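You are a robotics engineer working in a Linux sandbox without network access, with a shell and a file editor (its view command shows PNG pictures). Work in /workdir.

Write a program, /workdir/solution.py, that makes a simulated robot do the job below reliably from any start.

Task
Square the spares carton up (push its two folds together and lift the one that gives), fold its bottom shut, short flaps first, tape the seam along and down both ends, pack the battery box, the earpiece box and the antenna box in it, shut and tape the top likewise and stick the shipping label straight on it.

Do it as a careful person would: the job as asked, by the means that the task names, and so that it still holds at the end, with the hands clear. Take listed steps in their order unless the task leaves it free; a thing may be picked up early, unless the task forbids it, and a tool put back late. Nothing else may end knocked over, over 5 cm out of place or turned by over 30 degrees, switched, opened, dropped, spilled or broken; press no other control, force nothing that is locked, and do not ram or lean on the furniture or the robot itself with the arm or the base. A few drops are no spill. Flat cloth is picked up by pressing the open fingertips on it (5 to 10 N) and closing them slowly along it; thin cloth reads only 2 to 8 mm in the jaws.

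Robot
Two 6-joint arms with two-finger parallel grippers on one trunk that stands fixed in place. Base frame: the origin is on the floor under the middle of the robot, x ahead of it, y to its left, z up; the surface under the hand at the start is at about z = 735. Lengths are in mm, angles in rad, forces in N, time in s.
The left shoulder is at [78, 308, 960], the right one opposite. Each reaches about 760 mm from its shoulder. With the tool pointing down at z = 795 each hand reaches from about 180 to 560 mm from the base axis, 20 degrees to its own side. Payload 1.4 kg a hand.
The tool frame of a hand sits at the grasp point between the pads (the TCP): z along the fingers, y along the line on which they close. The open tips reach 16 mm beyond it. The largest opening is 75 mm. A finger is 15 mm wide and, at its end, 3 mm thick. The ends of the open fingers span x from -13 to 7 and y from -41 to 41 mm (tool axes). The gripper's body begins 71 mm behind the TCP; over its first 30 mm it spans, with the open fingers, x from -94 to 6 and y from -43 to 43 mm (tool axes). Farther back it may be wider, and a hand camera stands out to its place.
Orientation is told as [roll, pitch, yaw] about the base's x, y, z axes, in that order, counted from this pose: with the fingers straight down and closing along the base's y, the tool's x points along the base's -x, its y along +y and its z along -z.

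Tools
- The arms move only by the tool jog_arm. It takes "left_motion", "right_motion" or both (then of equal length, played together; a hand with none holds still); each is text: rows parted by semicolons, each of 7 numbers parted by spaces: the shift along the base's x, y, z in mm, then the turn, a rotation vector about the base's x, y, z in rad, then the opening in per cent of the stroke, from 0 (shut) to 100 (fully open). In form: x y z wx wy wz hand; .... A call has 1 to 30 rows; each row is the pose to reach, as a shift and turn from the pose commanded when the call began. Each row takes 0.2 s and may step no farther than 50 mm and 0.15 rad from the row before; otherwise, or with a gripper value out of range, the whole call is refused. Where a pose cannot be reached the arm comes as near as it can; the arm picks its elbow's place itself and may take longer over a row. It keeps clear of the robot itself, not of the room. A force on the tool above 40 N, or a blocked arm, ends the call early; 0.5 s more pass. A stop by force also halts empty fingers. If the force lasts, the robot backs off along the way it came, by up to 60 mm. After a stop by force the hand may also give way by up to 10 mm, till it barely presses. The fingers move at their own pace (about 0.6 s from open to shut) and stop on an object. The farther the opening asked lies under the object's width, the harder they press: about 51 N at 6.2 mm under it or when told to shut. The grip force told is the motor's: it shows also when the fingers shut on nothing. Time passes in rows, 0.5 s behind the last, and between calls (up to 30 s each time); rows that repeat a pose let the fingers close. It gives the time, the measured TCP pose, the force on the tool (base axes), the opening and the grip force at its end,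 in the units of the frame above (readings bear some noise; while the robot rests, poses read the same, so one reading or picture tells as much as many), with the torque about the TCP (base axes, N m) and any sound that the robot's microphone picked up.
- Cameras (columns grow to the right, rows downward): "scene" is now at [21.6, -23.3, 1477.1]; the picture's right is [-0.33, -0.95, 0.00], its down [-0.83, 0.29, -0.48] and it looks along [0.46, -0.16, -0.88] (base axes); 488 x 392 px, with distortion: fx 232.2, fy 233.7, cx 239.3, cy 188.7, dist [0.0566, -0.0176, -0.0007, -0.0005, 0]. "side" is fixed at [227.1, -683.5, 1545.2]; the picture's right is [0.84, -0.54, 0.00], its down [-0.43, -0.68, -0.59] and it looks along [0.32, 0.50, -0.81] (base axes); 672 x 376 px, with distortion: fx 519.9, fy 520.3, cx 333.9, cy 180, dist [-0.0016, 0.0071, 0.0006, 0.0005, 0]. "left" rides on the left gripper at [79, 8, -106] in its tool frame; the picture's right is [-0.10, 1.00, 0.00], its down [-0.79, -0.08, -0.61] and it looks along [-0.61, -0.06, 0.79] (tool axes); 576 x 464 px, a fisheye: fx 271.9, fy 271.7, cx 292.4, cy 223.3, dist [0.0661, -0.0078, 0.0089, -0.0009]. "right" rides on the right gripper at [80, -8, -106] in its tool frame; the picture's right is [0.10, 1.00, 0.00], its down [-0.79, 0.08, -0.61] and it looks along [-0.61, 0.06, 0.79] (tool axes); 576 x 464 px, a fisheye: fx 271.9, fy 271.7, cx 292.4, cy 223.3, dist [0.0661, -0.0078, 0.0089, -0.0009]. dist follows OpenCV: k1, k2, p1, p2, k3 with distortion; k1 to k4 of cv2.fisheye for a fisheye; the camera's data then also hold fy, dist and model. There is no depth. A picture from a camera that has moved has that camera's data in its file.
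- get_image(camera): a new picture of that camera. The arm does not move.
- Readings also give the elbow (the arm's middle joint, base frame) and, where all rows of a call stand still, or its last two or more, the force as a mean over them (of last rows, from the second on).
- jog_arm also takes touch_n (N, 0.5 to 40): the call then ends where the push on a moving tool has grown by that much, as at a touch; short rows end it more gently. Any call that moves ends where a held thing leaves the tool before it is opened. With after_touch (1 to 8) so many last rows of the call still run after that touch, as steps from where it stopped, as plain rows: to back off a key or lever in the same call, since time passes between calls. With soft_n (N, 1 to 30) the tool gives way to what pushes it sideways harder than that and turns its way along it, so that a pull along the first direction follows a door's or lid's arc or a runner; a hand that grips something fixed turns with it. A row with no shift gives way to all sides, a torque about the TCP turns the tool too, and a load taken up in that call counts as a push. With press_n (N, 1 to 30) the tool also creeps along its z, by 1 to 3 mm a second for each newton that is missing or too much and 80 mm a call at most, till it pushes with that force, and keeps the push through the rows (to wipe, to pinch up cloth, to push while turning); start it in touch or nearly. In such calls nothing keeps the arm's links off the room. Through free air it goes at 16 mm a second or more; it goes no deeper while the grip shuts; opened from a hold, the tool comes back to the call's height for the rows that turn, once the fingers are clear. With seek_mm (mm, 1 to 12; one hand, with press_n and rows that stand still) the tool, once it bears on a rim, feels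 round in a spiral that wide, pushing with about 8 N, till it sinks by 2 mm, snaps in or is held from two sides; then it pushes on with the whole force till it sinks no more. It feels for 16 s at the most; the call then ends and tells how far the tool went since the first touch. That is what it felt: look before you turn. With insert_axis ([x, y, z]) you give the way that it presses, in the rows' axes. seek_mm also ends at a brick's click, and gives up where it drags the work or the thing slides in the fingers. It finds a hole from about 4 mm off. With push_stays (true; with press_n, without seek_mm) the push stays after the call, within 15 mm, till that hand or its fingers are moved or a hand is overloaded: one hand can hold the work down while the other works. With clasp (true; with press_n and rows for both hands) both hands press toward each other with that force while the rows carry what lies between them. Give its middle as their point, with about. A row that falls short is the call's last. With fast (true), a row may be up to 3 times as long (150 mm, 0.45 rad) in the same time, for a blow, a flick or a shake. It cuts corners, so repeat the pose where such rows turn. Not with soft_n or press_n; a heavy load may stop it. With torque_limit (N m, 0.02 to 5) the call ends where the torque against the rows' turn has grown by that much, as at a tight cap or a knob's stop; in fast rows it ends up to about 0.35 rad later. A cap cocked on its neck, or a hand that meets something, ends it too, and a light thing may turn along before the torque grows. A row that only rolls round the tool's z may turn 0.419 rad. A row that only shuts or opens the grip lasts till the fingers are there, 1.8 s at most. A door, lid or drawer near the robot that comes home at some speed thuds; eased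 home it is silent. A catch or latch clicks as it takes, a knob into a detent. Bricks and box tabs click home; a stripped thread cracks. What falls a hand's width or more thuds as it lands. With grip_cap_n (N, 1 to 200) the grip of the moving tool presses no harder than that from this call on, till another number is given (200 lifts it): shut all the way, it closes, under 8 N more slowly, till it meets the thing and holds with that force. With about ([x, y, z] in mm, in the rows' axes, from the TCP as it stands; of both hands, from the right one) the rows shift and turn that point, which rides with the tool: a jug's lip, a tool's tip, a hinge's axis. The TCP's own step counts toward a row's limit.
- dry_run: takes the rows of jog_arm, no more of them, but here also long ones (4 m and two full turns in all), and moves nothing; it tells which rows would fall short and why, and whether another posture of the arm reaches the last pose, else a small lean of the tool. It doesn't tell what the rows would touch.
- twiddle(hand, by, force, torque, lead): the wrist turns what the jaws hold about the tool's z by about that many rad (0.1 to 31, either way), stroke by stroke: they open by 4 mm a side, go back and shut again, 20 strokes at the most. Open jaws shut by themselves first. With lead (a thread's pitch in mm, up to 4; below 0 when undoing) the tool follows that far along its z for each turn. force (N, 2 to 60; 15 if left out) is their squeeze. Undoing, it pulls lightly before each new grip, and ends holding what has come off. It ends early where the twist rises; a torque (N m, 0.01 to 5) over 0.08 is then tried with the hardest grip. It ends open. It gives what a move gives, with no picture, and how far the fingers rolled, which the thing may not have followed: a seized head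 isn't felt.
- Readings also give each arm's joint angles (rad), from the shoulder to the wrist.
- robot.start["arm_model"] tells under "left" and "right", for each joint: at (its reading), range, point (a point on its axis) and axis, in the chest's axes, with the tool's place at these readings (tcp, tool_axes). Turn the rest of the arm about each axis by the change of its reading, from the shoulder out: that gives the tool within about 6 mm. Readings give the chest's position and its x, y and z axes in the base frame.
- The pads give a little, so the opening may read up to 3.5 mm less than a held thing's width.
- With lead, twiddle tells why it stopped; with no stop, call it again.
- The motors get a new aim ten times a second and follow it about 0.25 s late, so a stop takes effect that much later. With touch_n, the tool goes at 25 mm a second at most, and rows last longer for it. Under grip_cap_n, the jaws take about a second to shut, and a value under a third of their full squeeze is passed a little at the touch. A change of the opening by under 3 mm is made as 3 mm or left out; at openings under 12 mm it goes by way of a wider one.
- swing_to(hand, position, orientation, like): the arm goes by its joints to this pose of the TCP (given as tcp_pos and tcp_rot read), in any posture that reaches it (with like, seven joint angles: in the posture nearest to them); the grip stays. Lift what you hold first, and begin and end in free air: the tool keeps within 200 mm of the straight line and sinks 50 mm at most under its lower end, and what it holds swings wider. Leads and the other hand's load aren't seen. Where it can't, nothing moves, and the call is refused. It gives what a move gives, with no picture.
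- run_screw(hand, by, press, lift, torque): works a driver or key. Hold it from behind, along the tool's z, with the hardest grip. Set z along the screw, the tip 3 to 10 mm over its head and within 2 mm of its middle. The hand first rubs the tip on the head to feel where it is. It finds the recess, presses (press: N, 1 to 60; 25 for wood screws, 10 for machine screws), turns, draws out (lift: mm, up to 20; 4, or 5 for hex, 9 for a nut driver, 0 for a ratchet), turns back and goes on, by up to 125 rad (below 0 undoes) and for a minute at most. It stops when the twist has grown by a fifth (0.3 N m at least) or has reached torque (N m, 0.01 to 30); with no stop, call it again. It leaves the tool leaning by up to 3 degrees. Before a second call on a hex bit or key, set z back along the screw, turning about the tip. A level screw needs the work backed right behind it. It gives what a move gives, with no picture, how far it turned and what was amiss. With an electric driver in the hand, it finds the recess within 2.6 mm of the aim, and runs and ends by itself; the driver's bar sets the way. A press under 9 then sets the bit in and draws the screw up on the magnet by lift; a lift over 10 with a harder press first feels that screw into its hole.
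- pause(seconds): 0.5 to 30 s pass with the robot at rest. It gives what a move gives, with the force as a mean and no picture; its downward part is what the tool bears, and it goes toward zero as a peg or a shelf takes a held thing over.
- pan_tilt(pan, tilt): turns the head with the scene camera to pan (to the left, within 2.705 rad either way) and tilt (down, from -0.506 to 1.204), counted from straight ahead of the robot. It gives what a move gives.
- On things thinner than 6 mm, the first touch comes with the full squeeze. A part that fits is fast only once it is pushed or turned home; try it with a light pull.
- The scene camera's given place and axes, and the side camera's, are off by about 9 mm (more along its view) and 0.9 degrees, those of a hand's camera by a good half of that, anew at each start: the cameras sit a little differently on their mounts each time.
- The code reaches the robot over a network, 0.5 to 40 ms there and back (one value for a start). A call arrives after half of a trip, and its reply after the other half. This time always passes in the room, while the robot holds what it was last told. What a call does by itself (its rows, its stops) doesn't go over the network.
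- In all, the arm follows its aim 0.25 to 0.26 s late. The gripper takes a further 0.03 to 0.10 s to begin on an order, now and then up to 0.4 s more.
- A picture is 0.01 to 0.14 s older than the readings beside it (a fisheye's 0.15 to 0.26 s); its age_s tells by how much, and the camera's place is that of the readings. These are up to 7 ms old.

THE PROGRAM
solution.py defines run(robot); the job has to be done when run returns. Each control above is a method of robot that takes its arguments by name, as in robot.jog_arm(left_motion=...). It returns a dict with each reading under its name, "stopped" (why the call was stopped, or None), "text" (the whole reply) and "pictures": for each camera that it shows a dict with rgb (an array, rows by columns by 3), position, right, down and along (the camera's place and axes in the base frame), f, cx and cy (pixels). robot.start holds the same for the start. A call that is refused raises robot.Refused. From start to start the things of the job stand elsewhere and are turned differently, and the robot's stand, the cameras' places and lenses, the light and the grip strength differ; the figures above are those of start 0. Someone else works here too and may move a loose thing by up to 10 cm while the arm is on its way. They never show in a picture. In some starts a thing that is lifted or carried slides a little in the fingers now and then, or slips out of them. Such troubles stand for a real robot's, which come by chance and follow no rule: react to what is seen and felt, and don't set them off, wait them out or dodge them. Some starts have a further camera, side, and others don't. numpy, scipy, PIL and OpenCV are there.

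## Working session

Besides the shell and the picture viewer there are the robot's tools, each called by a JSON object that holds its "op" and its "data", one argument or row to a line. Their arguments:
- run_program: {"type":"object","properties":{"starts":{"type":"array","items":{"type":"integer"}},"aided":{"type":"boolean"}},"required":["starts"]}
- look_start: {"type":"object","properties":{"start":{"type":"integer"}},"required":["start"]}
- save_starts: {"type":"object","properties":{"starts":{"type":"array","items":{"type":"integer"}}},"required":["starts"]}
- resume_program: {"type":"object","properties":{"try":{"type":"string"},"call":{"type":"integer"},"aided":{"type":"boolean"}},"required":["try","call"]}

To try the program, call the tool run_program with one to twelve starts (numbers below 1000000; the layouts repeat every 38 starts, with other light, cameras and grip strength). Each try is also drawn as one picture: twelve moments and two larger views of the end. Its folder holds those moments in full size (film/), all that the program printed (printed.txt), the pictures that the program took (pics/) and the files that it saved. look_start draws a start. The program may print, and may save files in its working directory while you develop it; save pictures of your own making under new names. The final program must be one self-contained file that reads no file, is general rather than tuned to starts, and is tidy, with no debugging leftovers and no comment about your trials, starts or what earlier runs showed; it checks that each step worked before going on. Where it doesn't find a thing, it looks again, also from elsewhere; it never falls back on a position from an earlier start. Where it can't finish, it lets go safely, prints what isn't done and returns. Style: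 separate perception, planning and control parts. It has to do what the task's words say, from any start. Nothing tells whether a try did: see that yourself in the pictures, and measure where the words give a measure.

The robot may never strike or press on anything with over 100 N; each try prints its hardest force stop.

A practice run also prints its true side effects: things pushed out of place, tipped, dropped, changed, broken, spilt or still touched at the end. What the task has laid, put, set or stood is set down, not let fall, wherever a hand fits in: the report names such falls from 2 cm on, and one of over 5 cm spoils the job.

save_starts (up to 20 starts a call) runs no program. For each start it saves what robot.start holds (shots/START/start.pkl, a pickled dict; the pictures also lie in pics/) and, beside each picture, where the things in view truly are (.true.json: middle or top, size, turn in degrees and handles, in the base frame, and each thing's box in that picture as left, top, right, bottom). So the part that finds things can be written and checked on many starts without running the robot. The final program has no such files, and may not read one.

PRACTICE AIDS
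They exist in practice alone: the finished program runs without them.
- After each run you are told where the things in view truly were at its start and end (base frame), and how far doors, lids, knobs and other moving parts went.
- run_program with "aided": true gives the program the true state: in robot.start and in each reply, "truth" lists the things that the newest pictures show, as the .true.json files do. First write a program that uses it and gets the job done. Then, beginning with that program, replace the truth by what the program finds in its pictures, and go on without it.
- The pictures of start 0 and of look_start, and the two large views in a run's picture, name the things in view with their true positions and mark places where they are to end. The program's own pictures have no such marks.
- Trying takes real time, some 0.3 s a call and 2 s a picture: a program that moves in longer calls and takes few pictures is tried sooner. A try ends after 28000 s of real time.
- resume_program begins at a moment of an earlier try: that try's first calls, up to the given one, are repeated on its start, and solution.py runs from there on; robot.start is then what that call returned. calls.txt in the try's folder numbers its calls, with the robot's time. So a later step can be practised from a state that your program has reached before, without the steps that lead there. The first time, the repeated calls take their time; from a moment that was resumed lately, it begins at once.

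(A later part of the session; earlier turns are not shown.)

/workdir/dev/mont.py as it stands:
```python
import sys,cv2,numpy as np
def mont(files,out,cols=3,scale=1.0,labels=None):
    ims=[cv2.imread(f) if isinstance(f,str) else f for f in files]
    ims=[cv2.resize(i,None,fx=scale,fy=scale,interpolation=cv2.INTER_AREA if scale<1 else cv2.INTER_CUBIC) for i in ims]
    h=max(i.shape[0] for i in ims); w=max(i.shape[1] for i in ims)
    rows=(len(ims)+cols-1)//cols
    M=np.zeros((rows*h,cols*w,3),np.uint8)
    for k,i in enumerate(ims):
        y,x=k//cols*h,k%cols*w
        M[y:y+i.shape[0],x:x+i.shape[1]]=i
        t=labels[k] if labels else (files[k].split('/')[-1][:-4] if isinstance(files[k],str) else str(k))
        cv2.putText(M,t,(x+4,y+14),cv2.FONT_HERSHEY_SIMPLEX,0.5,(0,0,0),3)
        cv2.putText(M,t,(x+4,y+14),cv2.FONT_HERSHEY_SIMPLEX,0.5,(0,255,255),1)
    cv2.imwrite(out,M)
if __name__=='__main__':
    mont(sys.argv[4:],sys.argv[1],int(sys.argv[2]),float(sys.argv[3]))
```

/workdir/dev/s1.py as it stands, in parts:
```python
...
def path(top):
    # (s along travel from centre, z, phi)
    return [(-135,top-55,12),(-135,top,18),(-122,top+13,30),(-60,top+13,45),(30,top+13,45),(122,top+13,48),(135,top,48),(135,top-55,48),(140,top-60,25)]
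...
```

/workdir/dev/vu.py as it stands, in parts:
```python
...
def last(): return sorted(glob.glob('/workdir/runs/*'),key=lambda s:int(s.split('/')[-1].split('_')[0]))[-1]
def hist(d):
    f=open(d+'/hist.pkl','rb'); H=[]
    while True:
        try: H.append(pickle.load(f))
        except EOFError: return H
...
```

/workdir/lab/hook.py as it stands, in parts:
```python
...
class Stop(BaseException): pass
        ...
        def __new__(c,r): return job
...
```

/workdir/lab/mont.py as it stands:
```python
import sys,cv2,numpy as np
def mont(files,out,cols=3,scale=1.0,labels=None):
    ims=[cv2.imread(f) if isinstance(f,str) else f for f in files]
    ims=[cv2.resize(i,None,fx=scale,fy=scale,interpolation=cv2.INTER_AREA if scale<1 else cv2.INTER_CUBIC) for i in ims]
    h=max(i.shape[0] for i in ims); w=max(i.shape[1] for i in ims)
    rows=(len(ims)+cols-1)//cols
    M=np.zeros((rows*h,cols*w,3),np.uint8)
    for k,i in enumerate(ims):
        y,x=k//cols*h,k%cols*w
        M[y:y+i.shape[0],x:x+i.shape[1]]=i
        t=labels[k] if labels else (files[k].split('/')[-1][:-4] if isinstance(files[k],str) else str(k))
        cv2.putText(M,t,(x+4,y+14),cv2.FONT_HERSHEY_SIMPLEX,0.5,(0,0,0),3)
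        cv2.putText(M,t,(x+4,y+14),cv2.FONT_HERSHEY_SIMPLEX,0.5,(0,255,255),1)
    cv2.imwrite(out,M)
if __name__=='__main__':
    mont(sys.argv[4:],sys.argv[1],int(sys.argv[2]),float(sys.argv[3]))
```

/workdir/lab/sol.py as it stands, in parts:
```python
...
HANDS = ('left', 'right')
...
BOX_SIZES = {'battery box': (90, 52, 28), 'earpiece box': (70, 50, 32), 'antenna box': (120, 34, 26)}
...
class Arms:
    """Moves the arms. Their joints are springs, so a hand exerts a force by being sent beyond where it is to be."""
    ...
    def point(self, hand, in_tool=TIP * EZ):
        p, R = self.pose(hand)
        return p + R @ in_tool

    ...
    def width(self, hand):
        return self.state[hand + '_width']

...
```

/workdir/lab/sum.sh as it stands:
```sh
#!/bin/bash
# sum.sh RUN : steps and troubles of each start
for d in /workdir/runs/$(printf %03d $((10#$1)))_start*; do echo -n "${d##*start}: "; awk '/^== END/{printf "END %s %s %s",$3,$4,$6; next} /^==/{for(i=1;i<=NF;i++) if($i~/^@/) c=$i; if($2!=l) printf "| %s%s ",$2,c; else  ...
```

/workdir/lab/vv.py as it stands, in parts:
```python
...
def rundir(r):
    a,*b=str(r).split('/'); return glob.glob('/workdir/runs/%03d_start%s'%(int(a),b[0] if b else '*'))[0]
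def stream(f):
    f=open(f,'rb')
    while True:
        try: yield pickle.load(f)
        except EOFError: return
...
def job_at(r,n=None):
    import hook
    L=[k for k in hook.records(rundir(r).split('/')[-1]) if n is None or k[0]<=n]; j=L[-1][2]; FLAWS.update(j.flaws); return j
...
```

{"op": "run_program", "data": {
  "starts": [1,4,8,9,10,11,18,3,2,27],
  "aided": true
}}

```text
start 1: the program ran to its end; ended at 1017 s after 508 calls; force stops 0; side effects: none; picture: runs/098_start1/film.png
truly, at the start (base frame, mm): battery box middle [393.0, 47.0, 749.0], turned 164.0 degrees; spares carton inside top [483.0, -117.0, 823.0], turned -118.0 degrees; earpiece box middle [531.0, 100.0, 751.0], turned 120.0 degrees; antenna box middle [410.0, 171.0, 748.0], turned 145.0 degrees; shipping label middle [673.0, 112.0, 810.0], turned -71.0 degrees; spares carton back bottom flap middle [360.0, -244.0, 747.0], turned to 0.0 degrees (shut 90.0, open 0.0); spares carton front bottom flap middle [440.0, -94.0, 737.0], turned to 0.0 degrees (shut 90.0, open 0.0); spares carton left bottom flap middle [460.0, -65.0, 744.0], turned to 0.0 degrees (shut 90.0, open 0.0); spares carton right bottom flap middle [347.0, -277.0, 740.0], turned to -0.0 degrees (shut 90.0, open 0.0); spares carton back wall middle [443.0, -288.0, 747.0], turned to 178.0 degrees (shut 90.0, open 0.0); spares carton left wall middle [539.0, -107.0, 744.0], turned to 2.0 degrees (shut 90.0, open 0.0); spares carton right wall middle [426.0, -319.0, 740.0], turned to 2.0 degrees (shut 90.0, open 0.0); spares carton back top flap middle [525.0, -332.0, 747.0], turned to 0.0 degrees (shut 90.0, open 0.0); spares carton front top flap middle [605.0, -183.0, 737.0], turned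 to 0.0 degrees (shut 90.0, open 0.0); spares carton left top flap middle [619.0, -150.0, 744.0], turned to 0.0 degrees (shut 90.0, open 0.0); spares carton right top flap middle [505.0, -362.0, 740.0], turned to -0.0 degrees (shut 90.0, open 0.0)
truly, at the end (base frame, mm): spares carton middle [548.0, -107.0, 787.0], turned -43.0 degrees; battery box middle [460.0, -214.0, 755.0], turned 127.0 degrees; spares carton inside top [489.0, -171.0, 743.0], turned -43.0 degrees; earpiece box middle [531.0, -140.0, 757.0], turned 152.0 degrees; antenna box middle [483.0, -165.0, 755.0], turned 138.0 degrees; shipping label middle [520.0, -136.0, 840.0], turned -134.0 degrees; red tape gun middle [528.0, -521.0, 764.0], turned 4.0 degrees; spares carton back wall middle [426.0, -230.0, 787.0], turned to 88.3 degrees (shut 90.0, open 0.0); spares carton back top flap middle [455.0, -199.0, 838.0], turned to 90.2 degrees (shut 90.0, open 0.0); spares carton right top flap middle [545.0, -222.0, 834.0], turned to 90.5 degrees (shut 90.0, open 0.0)
truly, parts that move: spares carton back bottom flap turns from 90 (shut) to 0 (open) degrees: 0 at the start, -10 to 90.3 on the way, 90 at the end; spares carton front bottom flap turns from 90 (shut) to 0 (open) degrees: 0 at the start, -0.3 to 90.3 on the way, 90 at the end; spares carton left bottom flap turns from 90 (shut) to 0 (open) degrees: 0 at the start, 0 to 148.4 on the way, 89.7 at the end; spares carton right bottom flap turns from 90 (shut) to 0 (open) degrees: -0 at the start, -0 to 149.7 on the way, 89.7 at the end; spares carton back wall turns from 90 (shut) to 0 (open) degrees: 178 at the start, 45 to 178 on the way, 88.3 at the end; spares carton left wall turns from 90 (shut) to 0 (open) degrees: 2 at the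 start, 2 to 135 on the way, 91.7 at the end; spares carton right wall turns from 90 (shut) to 0 (open) degrees: 2 at the start, 2 to 135 on the way, 91.7 at the end; spares carton back top flap turns from 90 (shut) to 0 (open) degrees: 0 at the start, -4.9 to 90.3 on the way, 90.2 at the end
#85 Trouble: the battery box is not between the fingers.

start 4: the program ran to its end; ended at 926 s after 511 calls; force stops 0; side effects: none; picture: runs/098_start4/film.png
truly, at the start (base frame, mm): spares carton middle [378.0, -79.0, 737.0], turned -73.0 degrees; battery box middle [313.0, 308.0, 749.0], turned -88.0 degrees; spares carton inside top [336.0, -92.0, 823.0], turned -73.0 degrees; earpiece box middle [397.0, 179.0, 751.0], turned 120.0 degrees; antenna box middle [423.0, 290.0, 748.0], turned -28.0 degrees; shipping label middle [558.0, 172.0, 810.0], turned -64.0 degrees; spares carton left bottom flap middle [282.0, -72.0, 744.0], turned to 0.0 degrees (shut 90.0, open 0.0); spares carton left wall middle [368.0, -45.0, 744.0], turned to 2.0 degrees (shut 90.0, open 0.0); spares carton front bottom flap middle [289.0, -107.0, 737.0], turned to 0.0 degrees (shut 90.0, open 0.0); spares carton left top flap middle [454.0, -19.0, 744.0], turned to 0.0 degrees (shut 90.0, open 0.0); spares carton front top flap middle [468.0, -51.0, 737.0], turned to 0.0 degrees (shut 90.0, open 0.0); spares carton back bottom flap middle [339.0, -269.0, 747.0], turned to 0.0 degrees (shut 90.0, open 0.0); spares carton back wall middle [428.0, -241.0, 747.0], turned to 178.0 degrees (shut 90.0, open 0.0); spares carton right bottom flap middle [353.0, -301.0, 740.0], turned to -0.0 degrees (shut 90.0, open 0.0); spares carton right wall middle [439.0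, -275.0, 740.0], turned to 2.0 degrees (shut 90.0, open 0.0); spares carton back top flap middle [518.0, -214.0, 747.0], turned to 0.0 degrees (shut 90.0, open 0.0)
truly, at the end (base frame, mm): spares carton middle [509.0, -63.0, 787.0], turned -61.0 degrees; battery box middle [399.0, -132.0, 755.0], turned -71.0 degrees; spares carton inside top [433.0, -105.0, 743.0], turned -61.0 degrees; earpiece box middle [460.0, -88.0, 755.0], turned 115.0 degrees; antenna box middle [437.0, -113.0, 783.0], turned -59.0 degrees; shipping label middle [558.0, 172.0, 810.0], turned -64.0 degrees; red tape gun middle [421.0, -534.0, 765.0], turned 43.0 degrees; spares carton left top flap middle [372.0, 5.0, 877.0], turned to -1.1 degrees (shut 90.0, open 0.0); label feeder middle [581.0, 184.0, 772.0], turned -64.0 degrees; spares carton right top flap middle [490.0, -209.0, 877.0], turned to 0.0 degrees (shut 90.0, open 0.0); spares carton back top flap middle [354.0, -141.0, 881.0], turned to 0.3 degrees (shut 90.0, open 0.0); spares carton left wall middle [373.0, 4.0, 787.0], turned to 92.1 degrees (shut 90.0, open 0.0); spares carton right wall middle [490.0, -209.0, 787.0], turned to 92.1 degrees (shut 90.0, open 0.0)
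truly, parts that move: spares carton left bottom flap turns from 90 (shut) to 0 (open) degrees: 0 at the start, 0 to 143.2 on the way, 89.7 at the end; spares carton left wall turns from 90 (shut) to 0 (open) degrees: 2 at the start, 2 to 135 on the way, 92.1 at the end; spares carton front bottom flap turns from 90 (shut) to 0 (open) degrees: 0 at the start, -0.3 to 90.3 on the way, 90 at the end; spares carton left top flap turns from 90 (shut) to 0 (open) degrees: 0 at the start, -1.9 to 0 on the way, -1.1 at the end; spares carton front top flap turns from 90 (shut) to 0 (open) degrees: 0 at the start, -3 to 1.9 on the way, -0.5 at the end; spares carton back bottom flap turns from 90 (shut) to 0 (open) degrees: 0 at the start, -9.9 to 90.3 on the way, 90 at the end; spares carton back wall turns from 90 (shut) to 0 (open) degrees: 178 at the start, 45 to 178 on the way, 87.9 at the end; spares carton right bottom flap turns from 90 (shut) to 0 (open) degrees: -0 at the start, -0 to 147.9 on the way, 89.7 at the end
#321 Trouble: the battery box is not between the fingers.
#377 Trouble: a move ended early: left hand out of reach, approached as far as the arm can.
#406 Trouble: the antenna box is not where it was.

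start 8: the program ran to its end; ended at 1032 s after 519 calls; force stops 0; side effects: none; picture: runs/098_start8/film.png
truly, at the start (base frame, mm): spares carton middle [450.0, -195.0, 737.0], turned -90.0 degrees; battery box middle [331.0, 51.0, 749.0], turned -3.0 degrees; spares carton inside top [405.0, -195.0, 823.0], turned -90.0 degrees; earpiece box middle [438.0, 29.0, 751.0], turned 89.0 degrees; antenna box middle [401.0, 153.0, 748.0], turned -157.0 degrees; shipping label middle [600.0, 50.0, 810.0], turned -90.0 degrees; spares carton front bottom flap middle [356.0, -195.0, 737.0], turned to 0.0 degrees (shut 90.0, open 0.0); spares carton left bottom flap middle [360.0, -160.0, 744.0], turned to 0.0 degrees (shut 90.0, open 0.0); spares carton back bottom flap middle [356.0, -365.0, 747.0], turned to 0.0 degrees (shut 90.0, open 0.0); spares carton left wall middle [450.0, -160.0, 744.0], turned to 2.0 degrees (shut 90.0, open 0.0); spares carton right bottom flap middle [360.0, -400.0, 740.0], turned to -0.0 degrees (shut 90.0, open 0.0); spares carton back wall middle [450.0, -365.0, 747.0], turned to 178.0 degrees (shut 90.0, open 0.0); spares carton right wall middle [450.0, -400.0, 740.0], turned to 2.0 degrees (shut 90.0, open 0.0); spares carton left top flap middle [540.0, -160.0, 744.0], turned to 0.0 degrees (shut 90.0, open 0.0); spares carton front top flap middle [544.0, -195.0, 737.0], turned to 0.0 degrees (shut 90.0, open 0.0); label feeder middle [626.0, 50.0, 772.0], turned -90.0 degrees
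truly, at the end (base frame, mm): spares carton middle [542.0, -128.0, 787.0], turned -43.0 degrees; battery box middle [460.0, -236.0, 755.0], turned -53.0 degrees; spares carton inside top [483.0, -191.0, 743.0], turned -43.0 degrees; earpiece box middle [522.0, -154.0, 756.0], turned 148.0 degrees; antenna box middle [479.0, -187.0, 755.0], turned 134.0 degrees; shipping label middle [518.0, -159.0, 840.0], turned -133.0 degrees; red tape gun middle [462.0, -615.0, 764.0], turned 11.0 degrees; spares carton back wall middle [425.0, -256.0, 787.0], turned to 90.5 degrees (shut 90.0, open 0.0); spares carton back top flap middle [454.0, -224.0, 838.0], turned to 90.2 degrees (shut 90.0, open 0.0); spares carton right top flap middle [541.0, -245.0, 834.0], turned to 90.1 degrees (shut 90.0, open 0.0); spares carton right wall middle [572.0, -275.0, 787.0], turned to 89.5 degrees (shut 90.0, open 0.0); spares carton back bottom flap middle [454.0, -224.0, 737.0], turned to 90.0 degrees (shut 90.0, open 0.0)
truly, parts that move: spares carton front bottom flap turns from 90 (shut) to 0 (open) degrees: 0 at the start, -0.6 to 90.3 on the way, 90 at the end; spares carton left bottom flap turns from 90 (shut) to 0 (open) degrees: 0 at the start, 0 to 144.3 on the way, 89.7 at the end; spares carton back bottom flap turns from 90 (shut) to 0 (open) degrees: 0 at the start, -9 to 90.3 on the way, 90 at the end; spares carton left wall turns from 90 (shut) to 0 (open) degrees: 2 at the start, 2 to 132.7 on the way, 89.5 at the end; spares carton right bottom flap turns from 90 (shut) to 0 (open) degrees: -0 at the start, -0 to 147.9 on the way, 89.7 at the end; spares carton back wall turns from 90 (shut) to 0 (open) degrees: 178 at the start, 47.3 to 178 on the way, 90.5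 at the end; spares carton right wall turns from 90 (shut) to 0 (open) degrees: 2 at the start, 2 to 132.7 on the way, 89.5 at the end; spares carton left top flap turns from 90 (shut) to 0 (open) degrees: 0 at the start, 0 to 139.3 on the way, 90 at the end
#85 Trouble: the battery box is not between the fingers.

start 9: the program ran to its end; ended at 1031 s after 525 calls; force stops 0; side effects: none; picture: runs/098_start9/film.png
truly, at the start (base frame, mm): spares carton middle [425.0, -102.0, 737.0], turned -66.0 degrees; battery box middle [307.0, 153.0, 749.0], turned -84.0 degrees; spares carton inside top [385.0, -121.0, 823.0], turned -66.0 degrees; earpiece box middle [514.0, 145.0, 751.0], turned 52.0 degrees; antenna box middle [501.0, 250.0, 748.0], turned 180.0 degrees; shipping label middle [639.0, 116.0, 810.0], turned -74.0 degrees; spares carton front bottom flap middle [340.0, -141.0, 737.0], turned to 0.0 degrees (shut 90.0, open 0.0); spares carton left bottom flap middle [329.0, -108.0, 744.0], turned to 0.0 degrees (shut 90.0, open 0.0); spares carton left wall middle [411.0, -70.0, 744.0], turned to 2.0 degrees (shut 90.0, open 0.0); spares carton back bottom flap middle [410.0, -296.0, 747.0], turned to 0.0 degrees (shut 90.0, open 0.0); spares carton back wall middle [495.0, -257.0, 747.0], turned to 178.0 degrees (shut 90.0, open 0.0); spares carton left top flap middle [493.0, -33.0, 744.0], turned to 0.0 degrees (shut 90.0, open 0.0); spares carton front top flap middle [511.0, -64.0, 737.0], turned to 0.0 degrees (shut 90.0, open 0.0); spares carton back top flap middle [581.0, -218.0, 747.0], turned to 0.0 degrees (shut 90.0, open 0.0); red tape gun middle [494.0, -480.0, 764.0], turned 19.0 degrees
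truly, at the end (base frame, mm): spares carton middle [541.0, -79.0, 787.0], turned -40.0 degrees; battery box middle [459.0, -189.0, 755.0], turned -50.0 degrees; spares carton inside top [486.0, -146.0, 743.0], turned -40.0 degrees; earpiece box middle [524.0, -110.0, 757.0], turned 155.0 degrees; antenna box middle [483.0, -143.0, 755.0], turned 142.0 degrees; shipping label middle [519.0, -109.0, 840.0], turned -130.0 degrees; red tape gun middle [496.0, -475.0, 764.0], turned 21.0 degrees; spares carton back wall middle [426.0, -209.0, 787.0], turned to 88.1 degrees (shut 90.0, open 0.0); spares carton back top flap middle [454.0, -176.0, 838.0], turned to 90.2 degrees (shut 90.0, open 0.0)
truly, parts that move: spares carton front bottom flap turns from 90 (shut) to 0 (open) degrees: 0 at the start, -0.2 to 90.3 on the way, 90 at the end; spares carton left bottom flap turns from 90 (shut) to 0 (open) degrees: 0 at the start, 0 to 148.5 on the way, 89.7 at the end; spares carton left wall turns from 90 (shut) to 0 (open) degrees: 2 at the start, 2 to 135 on the way, 91.9 at the end; spares carton back bottom flap turns from 90 (shut) to 0 (open) degrees: 0 at the start, -10.1 to 90.3 on the way, 90 at the end; spares carton back wall turns from 90 (shut) to 0 (open) degrees: 178 at the start, 45 to 178 on the way, 88.1 at the end; spares carton left top flap turns from 90 (shut) to 0 (open) degrees: 0 at the start, 0 to 148.1 on the way, 89.9 at the end; spares carton front top flap turns from 90 (shut) to 0 (open) degrees: 0 at the start, -2.5 to 90.3 on the way, 90 at the end; spares carton back top flap turns from 90 (shut) to 0 (open) degrees: 0 at the start, -2.3 to 90.3 on the way, 90.2 at the end
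#85 Trouble: the antenna box is not between the fingers.

start 10: the program ran to its end; ended at 1013 s after 518 calls; force stops 0; side effects: antenna box was let fall 2 cm into its place; picture: runs/098_start10/film.png
truly, at the start (base frame, mm): spares carton middle [500.0, -145.0, 737.0], turned -90.0 degrees; battery box middle [395.0, 60.0, 749.0], turned 0.0 degrees; spares carton inside top [455.0, -145.0, 823.0], turned -90.0 degrees; earpiece box middle [520.0, 89.0, 751.0], turned 39.0 degrees; antenna box middle [380.0, 157.0, 748.0], turned -27.0 degrees; shipping label middle [650.0, 100.0, 810.0], turned -90.0 degrees; spares carton front bottom flap middle [406.0, -145.0, 737.0], turned to 0.0 degrees (shut 90.0, open 0.0); spares carton left bottom flap middle [410.0, -110.0, 744.0], turned to 0.0 degrees (shut 90.0, open 0.0); spares carton back bottom flap middle [406.0, -315.0, 747.0], turned to 0.0 degrees (shut 90.0, open 0.0); spares carton left wall middle [500.0, -110.0, 744.0], turned to 2.0 degrees (shut 90.0, open 0.0); spares carton right bottom flap middle [410.0, -350.0, 740.0], turned to -0.0 degrees (shut 90.0, open 0.0); spares carton back wall middle [500.0, -315.0, 747.0], turned to 178.0 degrees (shut 90.0, open 0.0); spares carton right wall middle [500.0, -350.0, 740.0], turned to 2.0 degrees (shut 90.0, open 0.0); spares carton left top flap middle [590.0, -110.0, 744.0], turned to 0.0 degrees (shut 90.0, open 0.0); spares carton front top flap middle [594.0, -145.0, 737.0], turned to 0.0 degrees (shut 90.0, open 0.0); spares carton back top flap middle [594.0, -315.0, 747.0], turned to 0.0 degrees (shut 90.0, open 0.0)
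truly, at the end (base frame, mm): spares carton middle [544.0, -111.0, 787.0], turned -44.0 degrees; battery box middle [455.0, -217.0, 755.0], turned -54.0 degrees; spares carton inside top [483.0, -173.0, 743.0], turned -44.0 degrees; earpiece box middle [522.0, -139.0, 756.0], turned -29.0 degrees; antenna box middle [474.0, -164.0, 755.0], turned -46.0 degrees; shipping label middle [511.0, -136.0, 840.0], turned -134.0 degrees; red tape gun middle [515.0, -566.0, 764.0], turned 9.0 degrees; spares carton back wall middle [421.0, -234.0, 787.0], turned to 89.4 degrees (shut 90.0, open 0.0); spares carton back top flap middle [451.0, -203.0, 838.0], turned to 90.2 degrees (shut 90.0, open 0.0); spares carton right top flap middle [539.0, -227.0, 834.0], turned to 90.2 degrees (shut 90.0, open 0.0); spares carton right wall middle [569.0, -258.0, 787.0], turned to 90.6 degrees (shut 90.0, open 0.0)
truly, parts that move: spares carton front bottom flap turns from 90 (shut) to 0 (open) degrees: 0 at the start, -0.1 to 90.3 on the way, 90 at the end; spares carton left bottom flap turns from 90 (shut) to 0 (open) degrees: 0 at the start, 0 to 147.2 on the way, 89.7 at the end; spares carton back bottom flap turns from 90 (shut) to 0 (open) degrees: 0 at the start, -11.5 to 90.3 on the way, 90 at the end; spares carton left wall turns from 90 (shut) to 0 (open) degrees: 2 at the start, 2 to 135 on the way, 90.6 at the end; spares carton right bottom flap turns from 90 (shut) to 0 (open) degrees: -0 at the start, -0 to 149.3 on the way, 89.7 at the end; spares carton back wall turns from 90 (shut) to 0 (open) degrees: 178 at the start, 45 to 178 on the way, 89.4 at the end; spares carton right wall turns from 90 (shut) to 0 (open) degrees: 2 at the start, 2 to 135 on the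 way, 90.6 at the end; spares carton left top flap turns from 90 (shut) to 0 (open) degrees: 0 at the start, 0 to 139.4 on the way, 90 at the end

start 11: the program ran to its end; ended at 1398 s after 670 calls; force stops 1, the hardest at 40 N; side effects: none; picture: runs/098_start11/film.png
truly, at the start (base frame, mm): spares carton middle [474.0, -201.0, 737.0], turned -92.0 degrees; battery box middle [440.0, -18.0, 749.0], turned 174.0 degrees; spares carton inside top [430.0, -199.0, 823.0], turned -92.0 degrees; earpiece box middle [542.0, 96.0, 751.0], turned 19.0 degrees; antenna box middle [455.0, 97.0, 748.0], turned -101.0 degrees; shipping label middle [636.0, 9.0, 810.0], turned -88.0 degrees; spares carton left bottom flap middle [386.0, -162.0, 744.0], turned to 0.0 degrees (shut 90.0, open 0.0); spares carton front bottom flap middle [380.0, -197.0, 737.0], turned to 0.0 degrees (shut 90.0, open 0.0); spares carton left wall middle [476.0, -166.0, 744.0], turned to 2.0 degrees (shut 90.0, open 0.0); spares carton back bottom flap middle [373.0, -367.0, 747.0], turned to 0.0 degrees (shut 90.0, open 0.0); spares carton back wall middle [467.0, -371.0, 747.0], turned to 178.0 degrees (shut 90.0, open 0.0); spares carton left top flap middle [565.0, -170.0, 744.0], turned to 0.0 degrees (shut 90.0, open 0.0); spares carton front top flap middle [568.0, -205.0, 737.0], turned to 0.0 degrees (shut 90.0, open 0.0); spares carton back top flap middle [561.0, -375.0, 747.0], turned to 0.0 degrees (shut 90.0, open 0.0); label feeder middle [662.0, 10.0, 772.0], turned -88.0 degrees
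truly, at the end (base frame, mm): spares carton middle [540.0, -126.0, 787.0], turned -43.0 degrees; battery box middle [482.0, -219.0, 755.0], turned 135.0 degrees; spares carton inside top [481.0, -190.0, 743.0], turned -43.0 degrees; earpiece box middle [524.0, -174.0, 757.0], turned -50.0 degrees; antenna box middle [466.0, -179.0, 780.0], turned -73.0 degrees; shipping label middle [512.0, -157.0, 840.0], turned -134.0 degrees; spares carton back wall middle [424.0, -255.0, 787.0], turned to 90.6 degrees (shut 90.0, open 0.0); red tape gun middle [572.0, -566.0, 764.0], turned 12.0 degrees; spares carton back top flap middle [453.0, -223.0, 838.0], turned to 90.3 degrees (shut 90.0, open 0.0); spares carton right top flap middle [540.0, -244.0, 831.0], turned to 94.0 degrees (shut 90.0, open 0.0); spares carton right wall middle [572.0, -273.0, 787.0], turned to 89.4 degrees (shut 90.0, open 0.0); spares carton back bottom flap middle [453.0, -223.0, 737.0], turned to 90.0 degrees (shut 90.0, open 0.0)
truly, parts that move: spares carton left bottom flap turns from 90 (shut) to 0 (open) degrees: 0 at the start, 0 to 146.4 on the way, 89.7 at the end; spares carton front bottom flap turns from 90 (shut) to 0 (open) degrees: 0 at the start, -0.5 to 90.3 on the way, 90 at the end; spares carton left wall turns from 90 (shut) to 0 (open) degrees: 2 at the start, 2 to 135 on the way, 89.4 at the end; spares carton back bottom flap turns from 90 (shut) to 0 (open) degrees: 0 at the start, -9.4 to 90.3 on the way, 90 at the end; spares carton back wall turns from 90 (shut) to 0 (open) degrees: 178 at the start, 45 to 178 on the way, 90.6 at the end; spares carton left top flap turns from 90 (shut) to 0 (open) degrees: 0 at the start, 0 to 139.7 on the way, 90.4 at the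 end; spares carton front top flap turns from 90 (shut) to 0 (open) degrees: 0 at the start, -2.3 to 90.4 on the way, 90.3 at the end; spares carton back top flap turns from 90 (shut) to 0 (open) degrees: 0 at the start, -4.6 to 90.4 on the way, 90.3 at the end
#318 Trouble: a move ended early: stopped in row 3 (left hand): the force on the tool passed it
#470 Trouble: the back flap does not give.
#556 Trouble: the tape gun's handle is not between the fingers.

start 18: the program ran to its end; ended at 794 s after 485 calls; force stops 0; side effects: none; picture: runs/098_start18/film.png
truly, at the start (base frame, mm): spares carton middle [515.0, -261.0, 737.0], turned -92.0 degrees; battery box middle [454.0, -61.0, 749.0], turned -18.0 degrees; spares carton inside top [471.0, -259.0, 823.0], turned -92.0 degrees; earpiece box middle [604.0, -65.0, 751.0], turned -56.0 degrees; antenna box middle [442.0, 84.0, 748.0], turned 110.0 degrees; shipping label middle [718.0, 52.0, 810.0], turned -73.0 degrees; spares carton left bottom flap middle [426.0, -223.0, 744.0], turned to 0.0 degrees (shut 90.0, open 0.0); spares carton front bottom flap middle [421.0, -258.0, 737.0], turned to 0.0 degrees (shut 90.0, open 0.0); spares carton left wall middle [516.0, -226.0, 744.0], turned to 2.0 degrees (shut 90.0, open 0.0); spares carton back bottom flap middle [417.0, -428.0, 747.0], turned to 0.0 degrees (shut 90.0, open 0.0); spares carton right bottom flap middle [419.0, -463.0, 740.0], turned to -0.0 degrees (shut 90.0, open 0.0); spares carton back wall middle [510.0, -430.0, 747.0], turned to 178.0 degrees (shut 90.0, open 0.0); spares carton left top flap middle [606.0, -228.0, 744.0], turned to 0.0 degrees (shut 90.0, open 0.0); spares carton front top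 flap middle [609.0, -263.0, 737.0], turned to 0.0 degrees (shut 90.0, open 0.0); spares carton right wall middle [509.0, -466.0, 740.0], turned to 2.0 degrees (shut 90.0, open 0.0); spares carton back top flap middle [604.0, -433.0, 747.0], turned to 0.0 degrees (shut 90.0, open 0.0)
truly, at the end (base frame, mm): spares carton middle [523.0, -19.0, 787.0], turned -58.0 degrees; battery box middle [597.0, 130.0, 749.0], turned -18.0 degrees; spares carton inside top [449.0, -64.0, 743.0], turned -58.0 degrees; earpiece box middle [581.0, 68.0, 751.0], turned -17.0 degrees; antenna box middle [388.0, 141.0, 748.0], turned -162.0 degrees; shipping label middle [718.0, 52.0, 810.0], turned -73.0 degrees; red tape gun middle [456.0, -627.0, 764.0], turned 34.0 degrees; spares carton left top flap middle [386.0, 38.0, 877.0], turned to 0.3 degrees (shut 90.0, open 0.0); spares carton left wall middle [386.0, 38.0, 787.0], turned to 88.5 degrees (shut 90.0, open 0.0); spares carton right top flap middle [514.0, -170.0, 877.0], turned to 0.0 degrees (shut 90.0, open 0.0)
truly, parts that move: spares carton left bottom flap turns from 90 (shut) to 0 (open) degrees: 0 at the start, 0 to 142.8 on the way, 89.9 at the end; spares carton front bottom flap turns from 90 (shut) to 0 (open) degrees: 0 at the start, -0.3 to 90.3 on the way, 90.2 at the end; spares carton left wall turns from 90 (shut) to 0 (open) degrees: 2 at the start, 2 to 134.2 on the way, 88.5 at the end; spares carton back bottom flap turns from 90 (shut) to 0 (open) degrees: 0 at the start, -10 to 90.3 on the way, 90.2 at the end; spares carton right bottom flap turns from 90 (shut) to 0 (open) degrees: -0 at the start, -0 to 145.4 on the way, 89.9 at the end; spares carton back wall turns from 90 (shut)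 to 0 (open) degrees: 178 at the start, 45.8 to 178 on the way, 91.5 at the end; spares carton left top flap turns from 90 (shut) to 0 (open) degrees: 0 at the start, 0 to 0.3 on the way, 0.3 at the end; spares carton front top flap turns from 90 (shut) to 0 (open) degrees: 0 at the start, -3.1 to 3.8 on the way, 0.7 at the end
#402 Trouble: the left arm has no room to take the battery box.
#443 Trouble: the left arm has no room to take the battery box.
#484 Trouble: the left arm has no room to take the battery box.

start 3: the program ran to its end; ended at 1634 s after 949 calls; force stops 0; side effects: none; picture: runs/098_start3/film.png
truly, at the start (base frame, mm): spares carton middle [537.0, -185.0, 737.0], turned -95.0 degrees; battery box middle [631.0, -2.0, 749.0], turned 3.0 degrees; spares carton inside top [492.0, -181.0, 823.0], turned -95.0 degrees; earpiece box middle [654.0, 159.0, 751.0], turned -179.0 degrees; antenna box middle [502.0, 131.0, 748.0], turned 165.0 degrees; shipping label middle [776.0, 73.0, 810.0], turned -72.0 degrees; spares carton left bottom flap middle [450.0, -142.0, 744.0], turned to 0.0 degrees (shut 90.0, open 0.0); spares carton front bottom flap middle [443.0, -177.0, 737.0], turned to 0.0 degrees (shut 90.0, open 0.0); spares carton back bottom flap middle [429.0, -346.0, 747.0], turned to 0.0 degrees (shut 90.0, open 0.0); spares carton left wall middle [540.0, -150.0, 744.0], turned to 2.0 degrees (shut 90.0, open 0.0); spares carton right bottom flap middle [430.0, -381.0, 740.0], turned to -0.0 degrees (shut 90.0, open 0.0); spares carton back wall middle [523.0, -354.0, 747.0], turned to 178.0 degrees (shut 90.0, open 0.0); spares carton right wall middle [520.0, -389.0, 740.0], turned to 2.0 degrees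 (shut 90.0, open 0.0); spares carton left top flap middle [630.0, -157.0, 744.0], turned to 0.0 degrees (shut 90.0, open 0.0); spares carton front top flap middle [630.0, -192.0, 737.0], turned to 0.0 degrees (shut 90.0, open 0.0)
truly, at the end (base frame, mm): spares carton middle [445.0, -255.0, 871.0], turned -40.0 degrees; battery box middle [547.0, 169.0, 749.0], turned 2.0 degrees; spares carton inside top [501.0, -188.0, 916.0], turned -40.0 degrees; earpiece box middle [654.0, 164.0, 751.0], turned 173.0 degrees; antenna box middle [431.0, 186.0, 748.0], turned -100.0 degrees; shipping label middle [776.0, 73.0, 810.0], turned -72.0 degrees; red tape gun middle [511.0, -574.0, 764.0], turned 33.0 degrees; spares carton front bottom flap middle [473.0, -222.0, 922.0], turned to 90.3 degrees (shut 90.0, open 0.0); spares carton front top flap middle [445.0, -255.0, 778.0], turned to 0.2 degrees (shut 90.0, open 0.0); spares carton right bottom flap middle [562.0, -238.0, 918.0], turned to 90.7 degrees (shut 90.0, open 0.0); spares carton right wall middle [595.0, -266.0, 871.0], turned to 89.4 degrees (shut 90.0, open 0.0); spares carton left bottom flap middle [440.0, -139.0, 918.0], turned to 90.0 degrees (shut 90.0, open 0.0)
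truly, parts that move: spares carton left bottom flap turns from 90 (shut) to 0 (open) degrees: 0 at the start, 0 to 141.7 on the way, 90 at the end; spares carton front bottom flap turns from 90 (shut) to 0 (open) degrees: 0 at the start, -0.5 to 90.3 on the way, 90.3 at the end; spares carton back bottom flap turns from 90 (shut) to 0 (open) degrees: 0 at the start, -9.8 to 90.3 on the way, 90.3 at the end; spares carton left wall turns from 90 (shut) to 0 (open) degrees: 2 at the start, 2 to 135 on the way, 89.4 at the end; spares carton right bottom flap turns from 90 (shut) to 0 (open) degrees: -0 at the start, -0 to 150.8 on the way, 90.7 at the end; spares carton back wall turns from 90 (shut) to 0 (open) degrees: 178 at the start, 45 to 178 on the way, 90.6 at the end; spares carton right wall turns from 90 (shut) to 0 (open) degrees: 2 at the start, 2 to 135 on the way, 89.4 at the end; spares carton left top flap turns from 90 (shut) to 0 (open) degrees: 0 at the start, 0 to 0.7 on the way, 0.7 at the end
#329 Trouble: the tape gun's handle is not between the fingers.
#947 Not done: tape the bottom; turn the carton over; pack the boxes; fold the top shut; tape t

start 2: the program ran to its end; ended at 1413 s after 952 calls; force stops 0; side effects: ship earpiece on the floor; ship earpiece was dropped, not set down; picture: runs/098_start2/film.png
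truly, at the start (base frame, mm): spares carton middle [469.0, -236.0, 737.0], turned -99.0 degrees; battery box middle [399.0, -10.0, 749.0], turned -22.0 degrees; spares carton inside top [425.0, -229.0, 823.0], turned -99.0 degrees; earpiece box middle [375.0, 135.0, 751.0], turned -84.0 degrees; antenna box middle [530.0, -31.0, 748.0], turned -146.0 degrees; shipping label middle [665.0, 59.0, 810.0], turned -88.0 degrees; spares carton front bottom flap middle [377.0, -221.0, 737.0], turned to 0.0 degrees (shut 90.0, open 0.0); spares carton left bottom flap middle [386.0, -187.0, 744.0], turned to 0.0 degrees (shut 90.0, open 0.0); spares carton back bottom flap middle [350.0, -389.0, 747.0], turned to 0.0 degrees (shut 90.0, open 0.0); spares carton right bottom flap middle [348.0, -424.0, 740.0], turned to -0.0 degrees (shut 90.0, open 0.0); spares carton left wall middle [475.0, -201.0, 744.0], turned to 2.0 degrees (shut 90.0, open 0.0); spares carton back wall middle [442.0, -403.0, 747.0], turned to 178.0 degrees (shut 90.0, open 0.0); spares carton right wall middle [437.0, -438.0, 740.0], turned to 2.0 degrees (shut 90.0, open 0.0); spares carton left top flap middle [564.0, -215.0, 744.0], turned to 0.0 degrees (shut 90.0, open 0.0); spares carton front top flap middle [562.0, -251.0, 737.0], turned to 0.0 degrees (shut 90.0, open 0.0); spares carton back top flap middle [535.0, -418.0, 747.0], turned to 0.0 degrees (shut 90.0, open 0.0)
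truly, at the end (base frame, mm): spares carton middle [488.0, -60.0, 787.0], turned -63.0 degrees; battery box middle [388.0, -123.0, 755.0], turned -60.0 degrees; spares carton inside top [410.0, -100.0, 743.0], turned -63.0 degrees; earpiece box middle [247.0, 132.0, 25.0], turned -121.0 degrees; antenna box middle [541.0, 159.0, 748.0], turned 154.0 degrees; shipping label middle [665.0, 59.0, 810.0], turned -88.0 degrees; red tape gun middle [467.0, -677.0, 764.0], turned 14.0 degrees; spares carton left top flap middle [356.0, 7.0, 877.0], turned to 1.3 degrees (shut 90.0, open 0.0); spares carton right top flap middle [466.0, -209.0, 877.0], turned to 0.0 degrees (shut 90.0, open 0.0); spares carton back top flap middle [334.0, -141.0, 881.0], turned to 0.4 degrees (shut 90.0, open 0.0); spares carton left wall middle [355.0, 8.0, 787.0], turned to 89.2 degrees (shut 90.0, open 0.0); spares carton right wall middle [466.0, -209.0, 787.0], turned to 89.2 degrees (shut 90.0, open 0.0)
truly, parts that move: spares carton front bottom flap turns from 90 (shut) to 0 (open) degrees: 0 at the start, -0.1 to 90.3 on the way, 90.2 at the end; spares carton left bottom flap turns from 90 (shut) to 0 (open) degrees: 0 at the start, 0 to 144.5 on the way, 90 at the end; spares carton back bottom flap turns from 90 (shut) to 0 (open) degrees: 0 at the start, -11.2 to 90.3 on the way, 90.2 at the end; spares carton right bottom flap turns from 90 (shut) to 0 (open) degrees: -0 at the start, -0 to 150 on the way, 89.9 at the end; spares carton left wall turns from 90 (shut) to 0 (open) degrees: 2 at the start, 2 to 135 on the way, 89.2 at the end; spares carton back wall turns from 90 (shut) to 0 (open) degrees: 178 at the start, 45 to 178 on the way, 90.8 at the end; spares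 carton right wall turns from 90 (shut) to 0 (open) degrees: 2 at the start, 2 to 135 on the way, 89.2 at the end; spares carton left top flap turns from 90 (shut) to 0 (open) degrees: 0 at the start, 0 to 9.2 on the way, 1.3 at the end
#460 Trouble: the earpiece box is not where it was.
#488 Trouble: the earpiece box is not between the fingers.
#514 Trouble: the earpiece box is not where it was.

start 27: the program ran to its end; ended at 1200 s after 551 calls; force stops 0; side effects: none; picture: runs/098_start27/film.png
truly, at the start (base frame, mm): spares carton middle [400.0, -195.0, 737.0], turned -90.0 degrees; battery box middle [413.0, -3.0, 749.0], turned -147.0 degrees; spares carton inside top [355.0, -195.0, 823.0], turned -90.0 degrees; earpiece box middle [492.0, 173.0, 751.0], turned 6.0 degrees; antenna box middle [275.0, 130.0, 748.0], turned -44.0 degrees; shipping label middle [550.0, 50.0, 810.0], turned -90.0 degrees; spares carton left bottom flap middle [310.0, -160.0, 744.0], turned to 0.0 degrees (shut 90.0, open 0.0); spares carton front bottom flap middle [306.0, -195.0, 737.0], turned to 0.0 degrees (shut 90.0, open 0.0); spares carton left wall middle [400.0, -160.0, 744.0], turned to 2.0 degrees (shut 90.0, open 0.0); spares carton back bottom flap middle [306.0, -365.0, 747.0], turned to 0.0 degrees (shut 90.0, open 0.0); spares carton left top flap middle [490.0, -160.0, 744.0], turned to 0.0 degrees (shut 90.0, open 0.0); spares carton front top flap middle [494.0, -195.0, 737.0], turned to 0.0 degrees (shut 90.0, open 0.0); spares carton back wall middle [400.0, -365.0, 747.0], turned to 178.0 degrees (shut 90.0, open 0.0); spares carton right bottom flap middle [310.0, -400.0, 740.0], turned to -0.0 degrees (shut 90.0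, open 0.0); spares carton right wall middle [400.0, -400.0, 740.0], turned to 2.0 degrees (shut 90.0, open 0.0); spares carton back top flap middle [494.0, -365.0, 747.0], turned to 0.0 degrees (shut 90.0, open 0.0)
truly, at the end (base frame, mm): spares carton middle [507.0, -61.0, 787.0], turned -64.0 degrees; battery box middle [442.0, -122.0, 755.0], turned 103.0 degrees; spares carton inside top [429.0, -99.0, 743.0], turned -64.0 degrees; earpiece box middle [496.0, -120.0, 767.0], turned -72.0 degrees; antenna box middle [419.0, -73.0, 777.0], turned -43.0 degrees; shipping label middle [550.0, 50.0, 810.0], turned -90.0 degrees; red tape gun middle [368.0, -659.0, 764.0], turned 37.0 degrees; spares carton back top flap middle [352.0, -142.0, 881.0], turned to -1.4 degrees (shut 90.0, open 0.0); spares carton left wall middle [376.0, 8.0, 787.0], turned to 88.1 degrees (shut 90.0, open 0.0); spares carton right top flap middle [464.0, -174.0, 848.0], turned to 71.7 degrees (shut 90.0, open 0.0); spares carton right wall middle [483.0, -211.0, 787.0], turned to 88.1 degrees (shut 90.0, open 0.0); spares carton left top flap middle [396.0, -30.0, 837.0], turned to 86.0 degrees (shut 90.0, open 0.0)
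truly, parts that move: spares carton left bottom flap turns from 90 (shut) to 0 (open) degrees: 0 at the start, 0 to 146.8 on the way, 89.7 at the end; spares carton front bottom flap turns from 90 (shut) to 0 (open) degrees: 0 at the start, -0.6 to 90.3 on the way, 90 at the end; spares carton left wall turns from 90 (shut) to 0 (open) degrees: 2 at the start, 2 to 135 on the way, 88.1 at the end; spares carton back bottom flap turns from 90 (shut) to 0 (open) degrees: 0 at the start, -10.4 to 90.3 on the way, 90 at the end; spares carton left top flap turns from 90 (shut) to 0 (open) degrees: 0 at the start, -1.5 to 143.7 on the way, 86 at the end; spares carton front top flap turns from 90 (shut) to 0 (open) degrees: 0 at the start, -1.5 to 11.8 on the way, 0.2 at the end; spares carton back wall turns from 90 (shut) to 0 (open) degrees: 178 at the start, 45 to 178 on the way, 91.9 at the end; spares carton right bottom flap turns from 90 (shut) to 0 (open) degrees: -0 at the start, -0 to 148.4 on the way, 89.7 at the end
#317 Trouble: the battery box is not between the fingers.
#441 Trouble: the back flap does not give.
#492 Trouble: the back flap does not give.
```

```bash
cd /workdir; lab/sum.sh 98 | sed 's/is not between the fingers./NBF/g; s/is not where it was./MOVED/g' | cut -c1-760
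```

```text
1: @0 | 1@66 @75 | 2@77 [the battery box NBF] @88 @99 @114 @145 | 3@148 @155 | 4@157 @166 @176 @184 @194 @204 | 5@206 @262 | 6@267 @280 @306 | 7@310 @327 @347 @363 | 8@363 @373 @383 @391 @401 @411 | 9@413 @465 | 10@470 @484 | 11@495 @505 END @507 t1014 real1062
10: @0 | 1@66 @75 | 2@77 @87 @98 @109 @124 @155 | 3@158 @165 | 4@167 @176 @187 @195 @205 @215 | 5@217 @269 | 6@274 @287 @313 | 7@317 @334 @354 @370 | 8@370 @380 @391 @399 @409 @419 | 9@421 @475 | 10@480 @494 | 11@505 @515 END @517 t1010 real1070
11: @0 | 1@66 @75 | 2@77 @87 @98 @109 @124 @155 | 3@158 @165 | 4@167 @176 @186 @194 @204 @214 | 5@216 @275 | 6@280 @293 [a move ended early: stopped in row 3 (left hand): the force on the too] @324 | 7@330 @349 @359 @381 @390 @408 | 8@408 @418 @428 @438 @446 @456 @464 [the back flap does not give.] @473 @483 @493 @501 @509 @517 @525 @535 @545 | 9@547 [the tape gun's handle NBF] @558 @572 @627 | 10@632 @646 | 11@657 @667 END @669 t1395 real1480
18: @0 | 1@66 @74 @84 | 2@86 @96 @107 @118 @129 @140 @155 @186 | 3@189 @196 | 4@198 @207 @218 @226 @236 @246 | 5@248 @259 @313 | 6@318 @331 @357 | 7@361 [the left arm has no room to take the battery box.] @402 [the left arm has no room to take the battery box.] @443 [the left arm has no room to take the battery box.] END @484 t788 real766
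2: @0 | 1@66 @75 | 2@77 @87 [FALLBACK earpiece box] @115 [FALLBACK earpiece box] @147 [FALLBACK earpiece box] @176 [FALLBACK earpiece box] @223 | 3@226 @233 | 4@235 @245 @255 @263 @273 @283 | 5@285 @338 | 6@343 @356 @382 | 7@386 [FALLBACK earpiece box] @437 [FALLBACK earpiece box] [the earpiece box MOVED] @464 [FALLBACK earpiece box] [the earpiece box NBF] @491 [FALLBACK earpiece box] [the earpiece box MOVED] @518 [FALLBACK earpiece box] [the earpiece box NBF] @545 [FALLBACK earpiece box] [the earpiece box MOVED] @572 [FALLBACK earpiece box] [the earpiece box NBF] @599 [FALLBACK earpiece box] [the earpiece box MOVED] @626 [FALLBACK earpiece box] [the earpiece box NBF] @653 [FALLBACK earpiece box] [the earpiece box MOVED] @680 [FALLBACK earpiece box] 
27: @0 | 1@66 @75 | 2@77 @87 @98 @113 @144 | 3@147 @154 | 4@156 @165 @175 @183 @193 @203 | 5@205 @261 | 6@266 @279 @305 | 7@309 [the battery box NBF] @320 @331 @349 @371 [INSIDE WRONG battery box False [ 15.   -2.2 -81. ] (-15, 3)] @389 | 8@389 @400 @408 @416 @427 @435 [the back flap does not give.] @444 @452 @462 @470 @478 @486 [the back flap does not give.] @495 @503 @513 @523 @533 @541 [Not done: fold the top shut; tape the top; stick the label on; put the] END @550 t1197 real1182
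3: @0 | 1@66 @76 @87 @97 | 2@99 @109 @120 @135 @147 @168 @200 | 3@203 @210 | 4@212 @222 @232 @240 @250 @260 | 5@262 @315 [the tape gun's handle NBF] @331 @391 @407 @465 @523 @583 @641 @699 @757 @815 @831 @889 [Not done: tape the bottom; turn the carton over; pack the boxes; fold ] END @948 t1631 real1907
4: @0 | 1@66 @75 | 2@77 @87 @102 @118 @149 | 3@152 @159 | 4@161 @170 @181 @189 @199 @209 | 5@211 @265 | 6@270 @283 @309 | 7@313 [the battery box NBF] @325 @343 @363 [a move ended early: left hand out of reach, approached as far as the a] @381 @392 @401 [the antenna box MOVED] @410 [the left arm has no room to take the antenna box.] @414 @422 [the antenna box MOVED] @431 @440 @449 @458 @467 @476 @485 @494 [the left arm has no room to take the antenna box.] @498 [the antenna box MOVED] @506 [the left arm has no room to take the antenna box.] [Not done: pack the boxes; fold the top shut; tape the top; stick the l] END @510 t921 real917
8: @0 | 1@66 @75 | 2@77 [the battery box NBF] @88 @99 @110 @125 @156 | 3@159 @166 | 4@168 @178 @188 @196 @206 @216 | 5@218 @271 | 6@276 @289 @315 | 7@319 @336 @356 @372 | 8@372 @382 @392 @400 @410 @420 | 9@422 @476 | 10@481 @495 | 11@506 @516 END @518 t1029 real1073
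9: @0 | 1@66 @75 | 2@77 [the antenna box NBF] @88 @99 @114 @130 @161 | 3@164 @171 | 4@173 @182 @192 @200 @210 @220 | 5@222 @275 | 6@280 @293 @319 | 7@323 @340 @360 @376 | 8@376 @386 @396 @404 @414 @424 | 9@426 @482 | 10@487 @501 | 11@512 @522 END @524 t1029 real1079
```

```bash
cd /workdir && export OMP_NUM_THREADS=1 PYTHONPATH=$PYTHONPATH:lab:tmp && cat lab/bx.py; cat > lab/mv.py <<'E'
"""mv.py RUN/START from to: true moves of loose things, call by call"""
from vv import *
def mv(r,a,b):
    T={}; last={}; A=Arms.__new__(Arms); j=job_at(r)
    for n,f,kw,st,who in stream(rundir(r)+'/hist.pkl'):
        now={x['name']:x for x in st.get('truth') or []}; o=[]
        for k in (*BOX_SIZES,'red tape gun'):
            if k in now:
                t=now[k]; v=np.r_[t['middle'],t['turn'] if 'turn' in t else t.get('turned',0),t['tilt']]
                if k not in last or np.abs(v-last[k]).max()>2.5: o.append('%s %s'%(k[:3],v.round().astype(int))); last[k]=v
        if a<=n<=b and (o or f=='jog_arm' and 'see_' not in who and len(sys.argv)>4):
            tip=''
            if 'left_tcp_pos' in st: A.state=st; tip=' '.join('%s%s w%.0f'%(h[0].upper(),A.point(h).round().astype(int),A.width(h)) for h in HANDS if h+'_motion' in kw)
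            print(n,who.split('<')[0],tip,*o,st.get('heard',''))
if __name__=='__main__': mv(sys.argv[1],int(sys.argv[2]),int(sys.argv[3]))
E
python3 - <<'E'
import sys; sys.path.insert(0,'lab')
from vv import *
for n,f,kw,st,who in stream(rundir('98/2')+'/hist.pkl'):
    if st.get('truth'): print([t for t in st['truth'] if 'ear' in t['name']]); break
E
python3 lab/mv.py 98/2 0 100;  for s in 1 8 9; do echo == $s; python3 lab/mv.py 98/$s 0 88; done
```

```text
"""bx.py RUN/START from to name: left fingertips in the true box's axes"""
from vv import *
r,a,b,name=sys.argv[1],int(sys.argv[2]),int(sys.argv[3]),[k for k in BOX_SIZES if k.startswith(sys.argv[4])][0]
j=job_at(r,b); A=j.arms; t=None
for n,f,kw,st,who in stream(rundir(r)+'/hist.pkl'):
    T={x['name']:x for x in st.get('truth') or []}; t=T.get(name,t)
    if a<=n<=b and 'left_motion' in kw:
        A.state=st; B=true_thing(S,{name:t},name); p,R=A.pose('left')
        print(n,who.split('<')[0],'box',*np.array(t['centre']).astype(int),'yaw %d tilt %d'%(t['yaw'],t['tilt']),'tip',*B.local(A.point('left')).round().astype(int),'jaw %d'%wrapped(heading(R[:,1])-B.yaw-90,180),'w',st['left_width'],(st['stopped'] or '')[:60],st.get('heard',''))
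[{'name': 'earpiece box', 'centre': [375.0, 135.0, 751.0], 'size': [70.0, 50.0, 32.0], 'yaw': -84.0, 'tilt': 0, 'foot_top_z': [735.0, 767.0]}]
== 1
== 8
== 9Traceback (most recent call last):
  File "/workdir/lab/mv.py", line 15, in <module>
    if __name__=='__main__': mv(sys.argv[1],int(sys.argv[2]),int(sys.argv[3]))
                             ~~^^^^^^^^^^^^^^^^^^^^^^^^^^^^^^^^^^^^^^^^^^^^^^^
  File "/workdir/lab/mv.py", line 9, in mv
    t=now[k]; v=np.r_[t['middle'],t['turn'] if 'turn' in t else t.get('turned',0),t['tilt']]
                      ~^^^^^^^^^^
KeyError: 'middle'
Traceback (most recent call last):
  File "/workdir/lab/mv.py", line 15, in <module>
    if __name__=='__main__': mv(sys.argv[1],int(sys.argv[2]),int(sys.argv[3]))
                             ~~^^^^^^^^^^^^^^^^^^^^^^^^^^^^^^^^^^^^^^^^^^^^^^^
  File "/workdir/lab/mv.py", line 9, in mv
    t=now[k]; v=np.r_[t['middle'],t['turn'] if 'turn' in t else t.get('turned',0),t['tilt']]
                      ~^^^^^^^^^^
KeyError: 'middle'
Traceback (most recent call last):
  File "/workdir/lab/mv.py", line 15, in <module>
    if __name__=='__main__': mv(sys.argv[1],int(sys.argv[2]),int(sys.argv[3]))
                             ~~^^^^^^^^^^^^^^^^^^^^^^^^^^^^^^^^^^^^^^^^^^^^^^^
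  File "/workdir/lab/mv.py", line 9, in mv
    t=now[k]; v=np.r_[t['middle'],t['turn'] if 'turn' in t else t.get('turned',0),t['tilt']]
                      ~^^^^^^^^^^
KeyError: 'middle'
Traceback (most recent call last):
  File "/workdir/lab/mv.py", line 15, in <module>
    if __name__=='__main__': mv(sys.argv[1],int(sys.argv[2]),int(sys.argv[3]))
                             ~~^^^^^^^^^^^^^^^^^^^^^^^^^^^^^^^^^^^^^^^^^^^^^^^
  File "/workdir/lab/mv.py", line 9, in mv
    t=now[k]; v=np.r_[t['middle'],t['turn'] if 'turn' in t else t.get('turned',0),t['tilt']]
                      ~^^^^^^^^^^
KeyError: 'middle'
```

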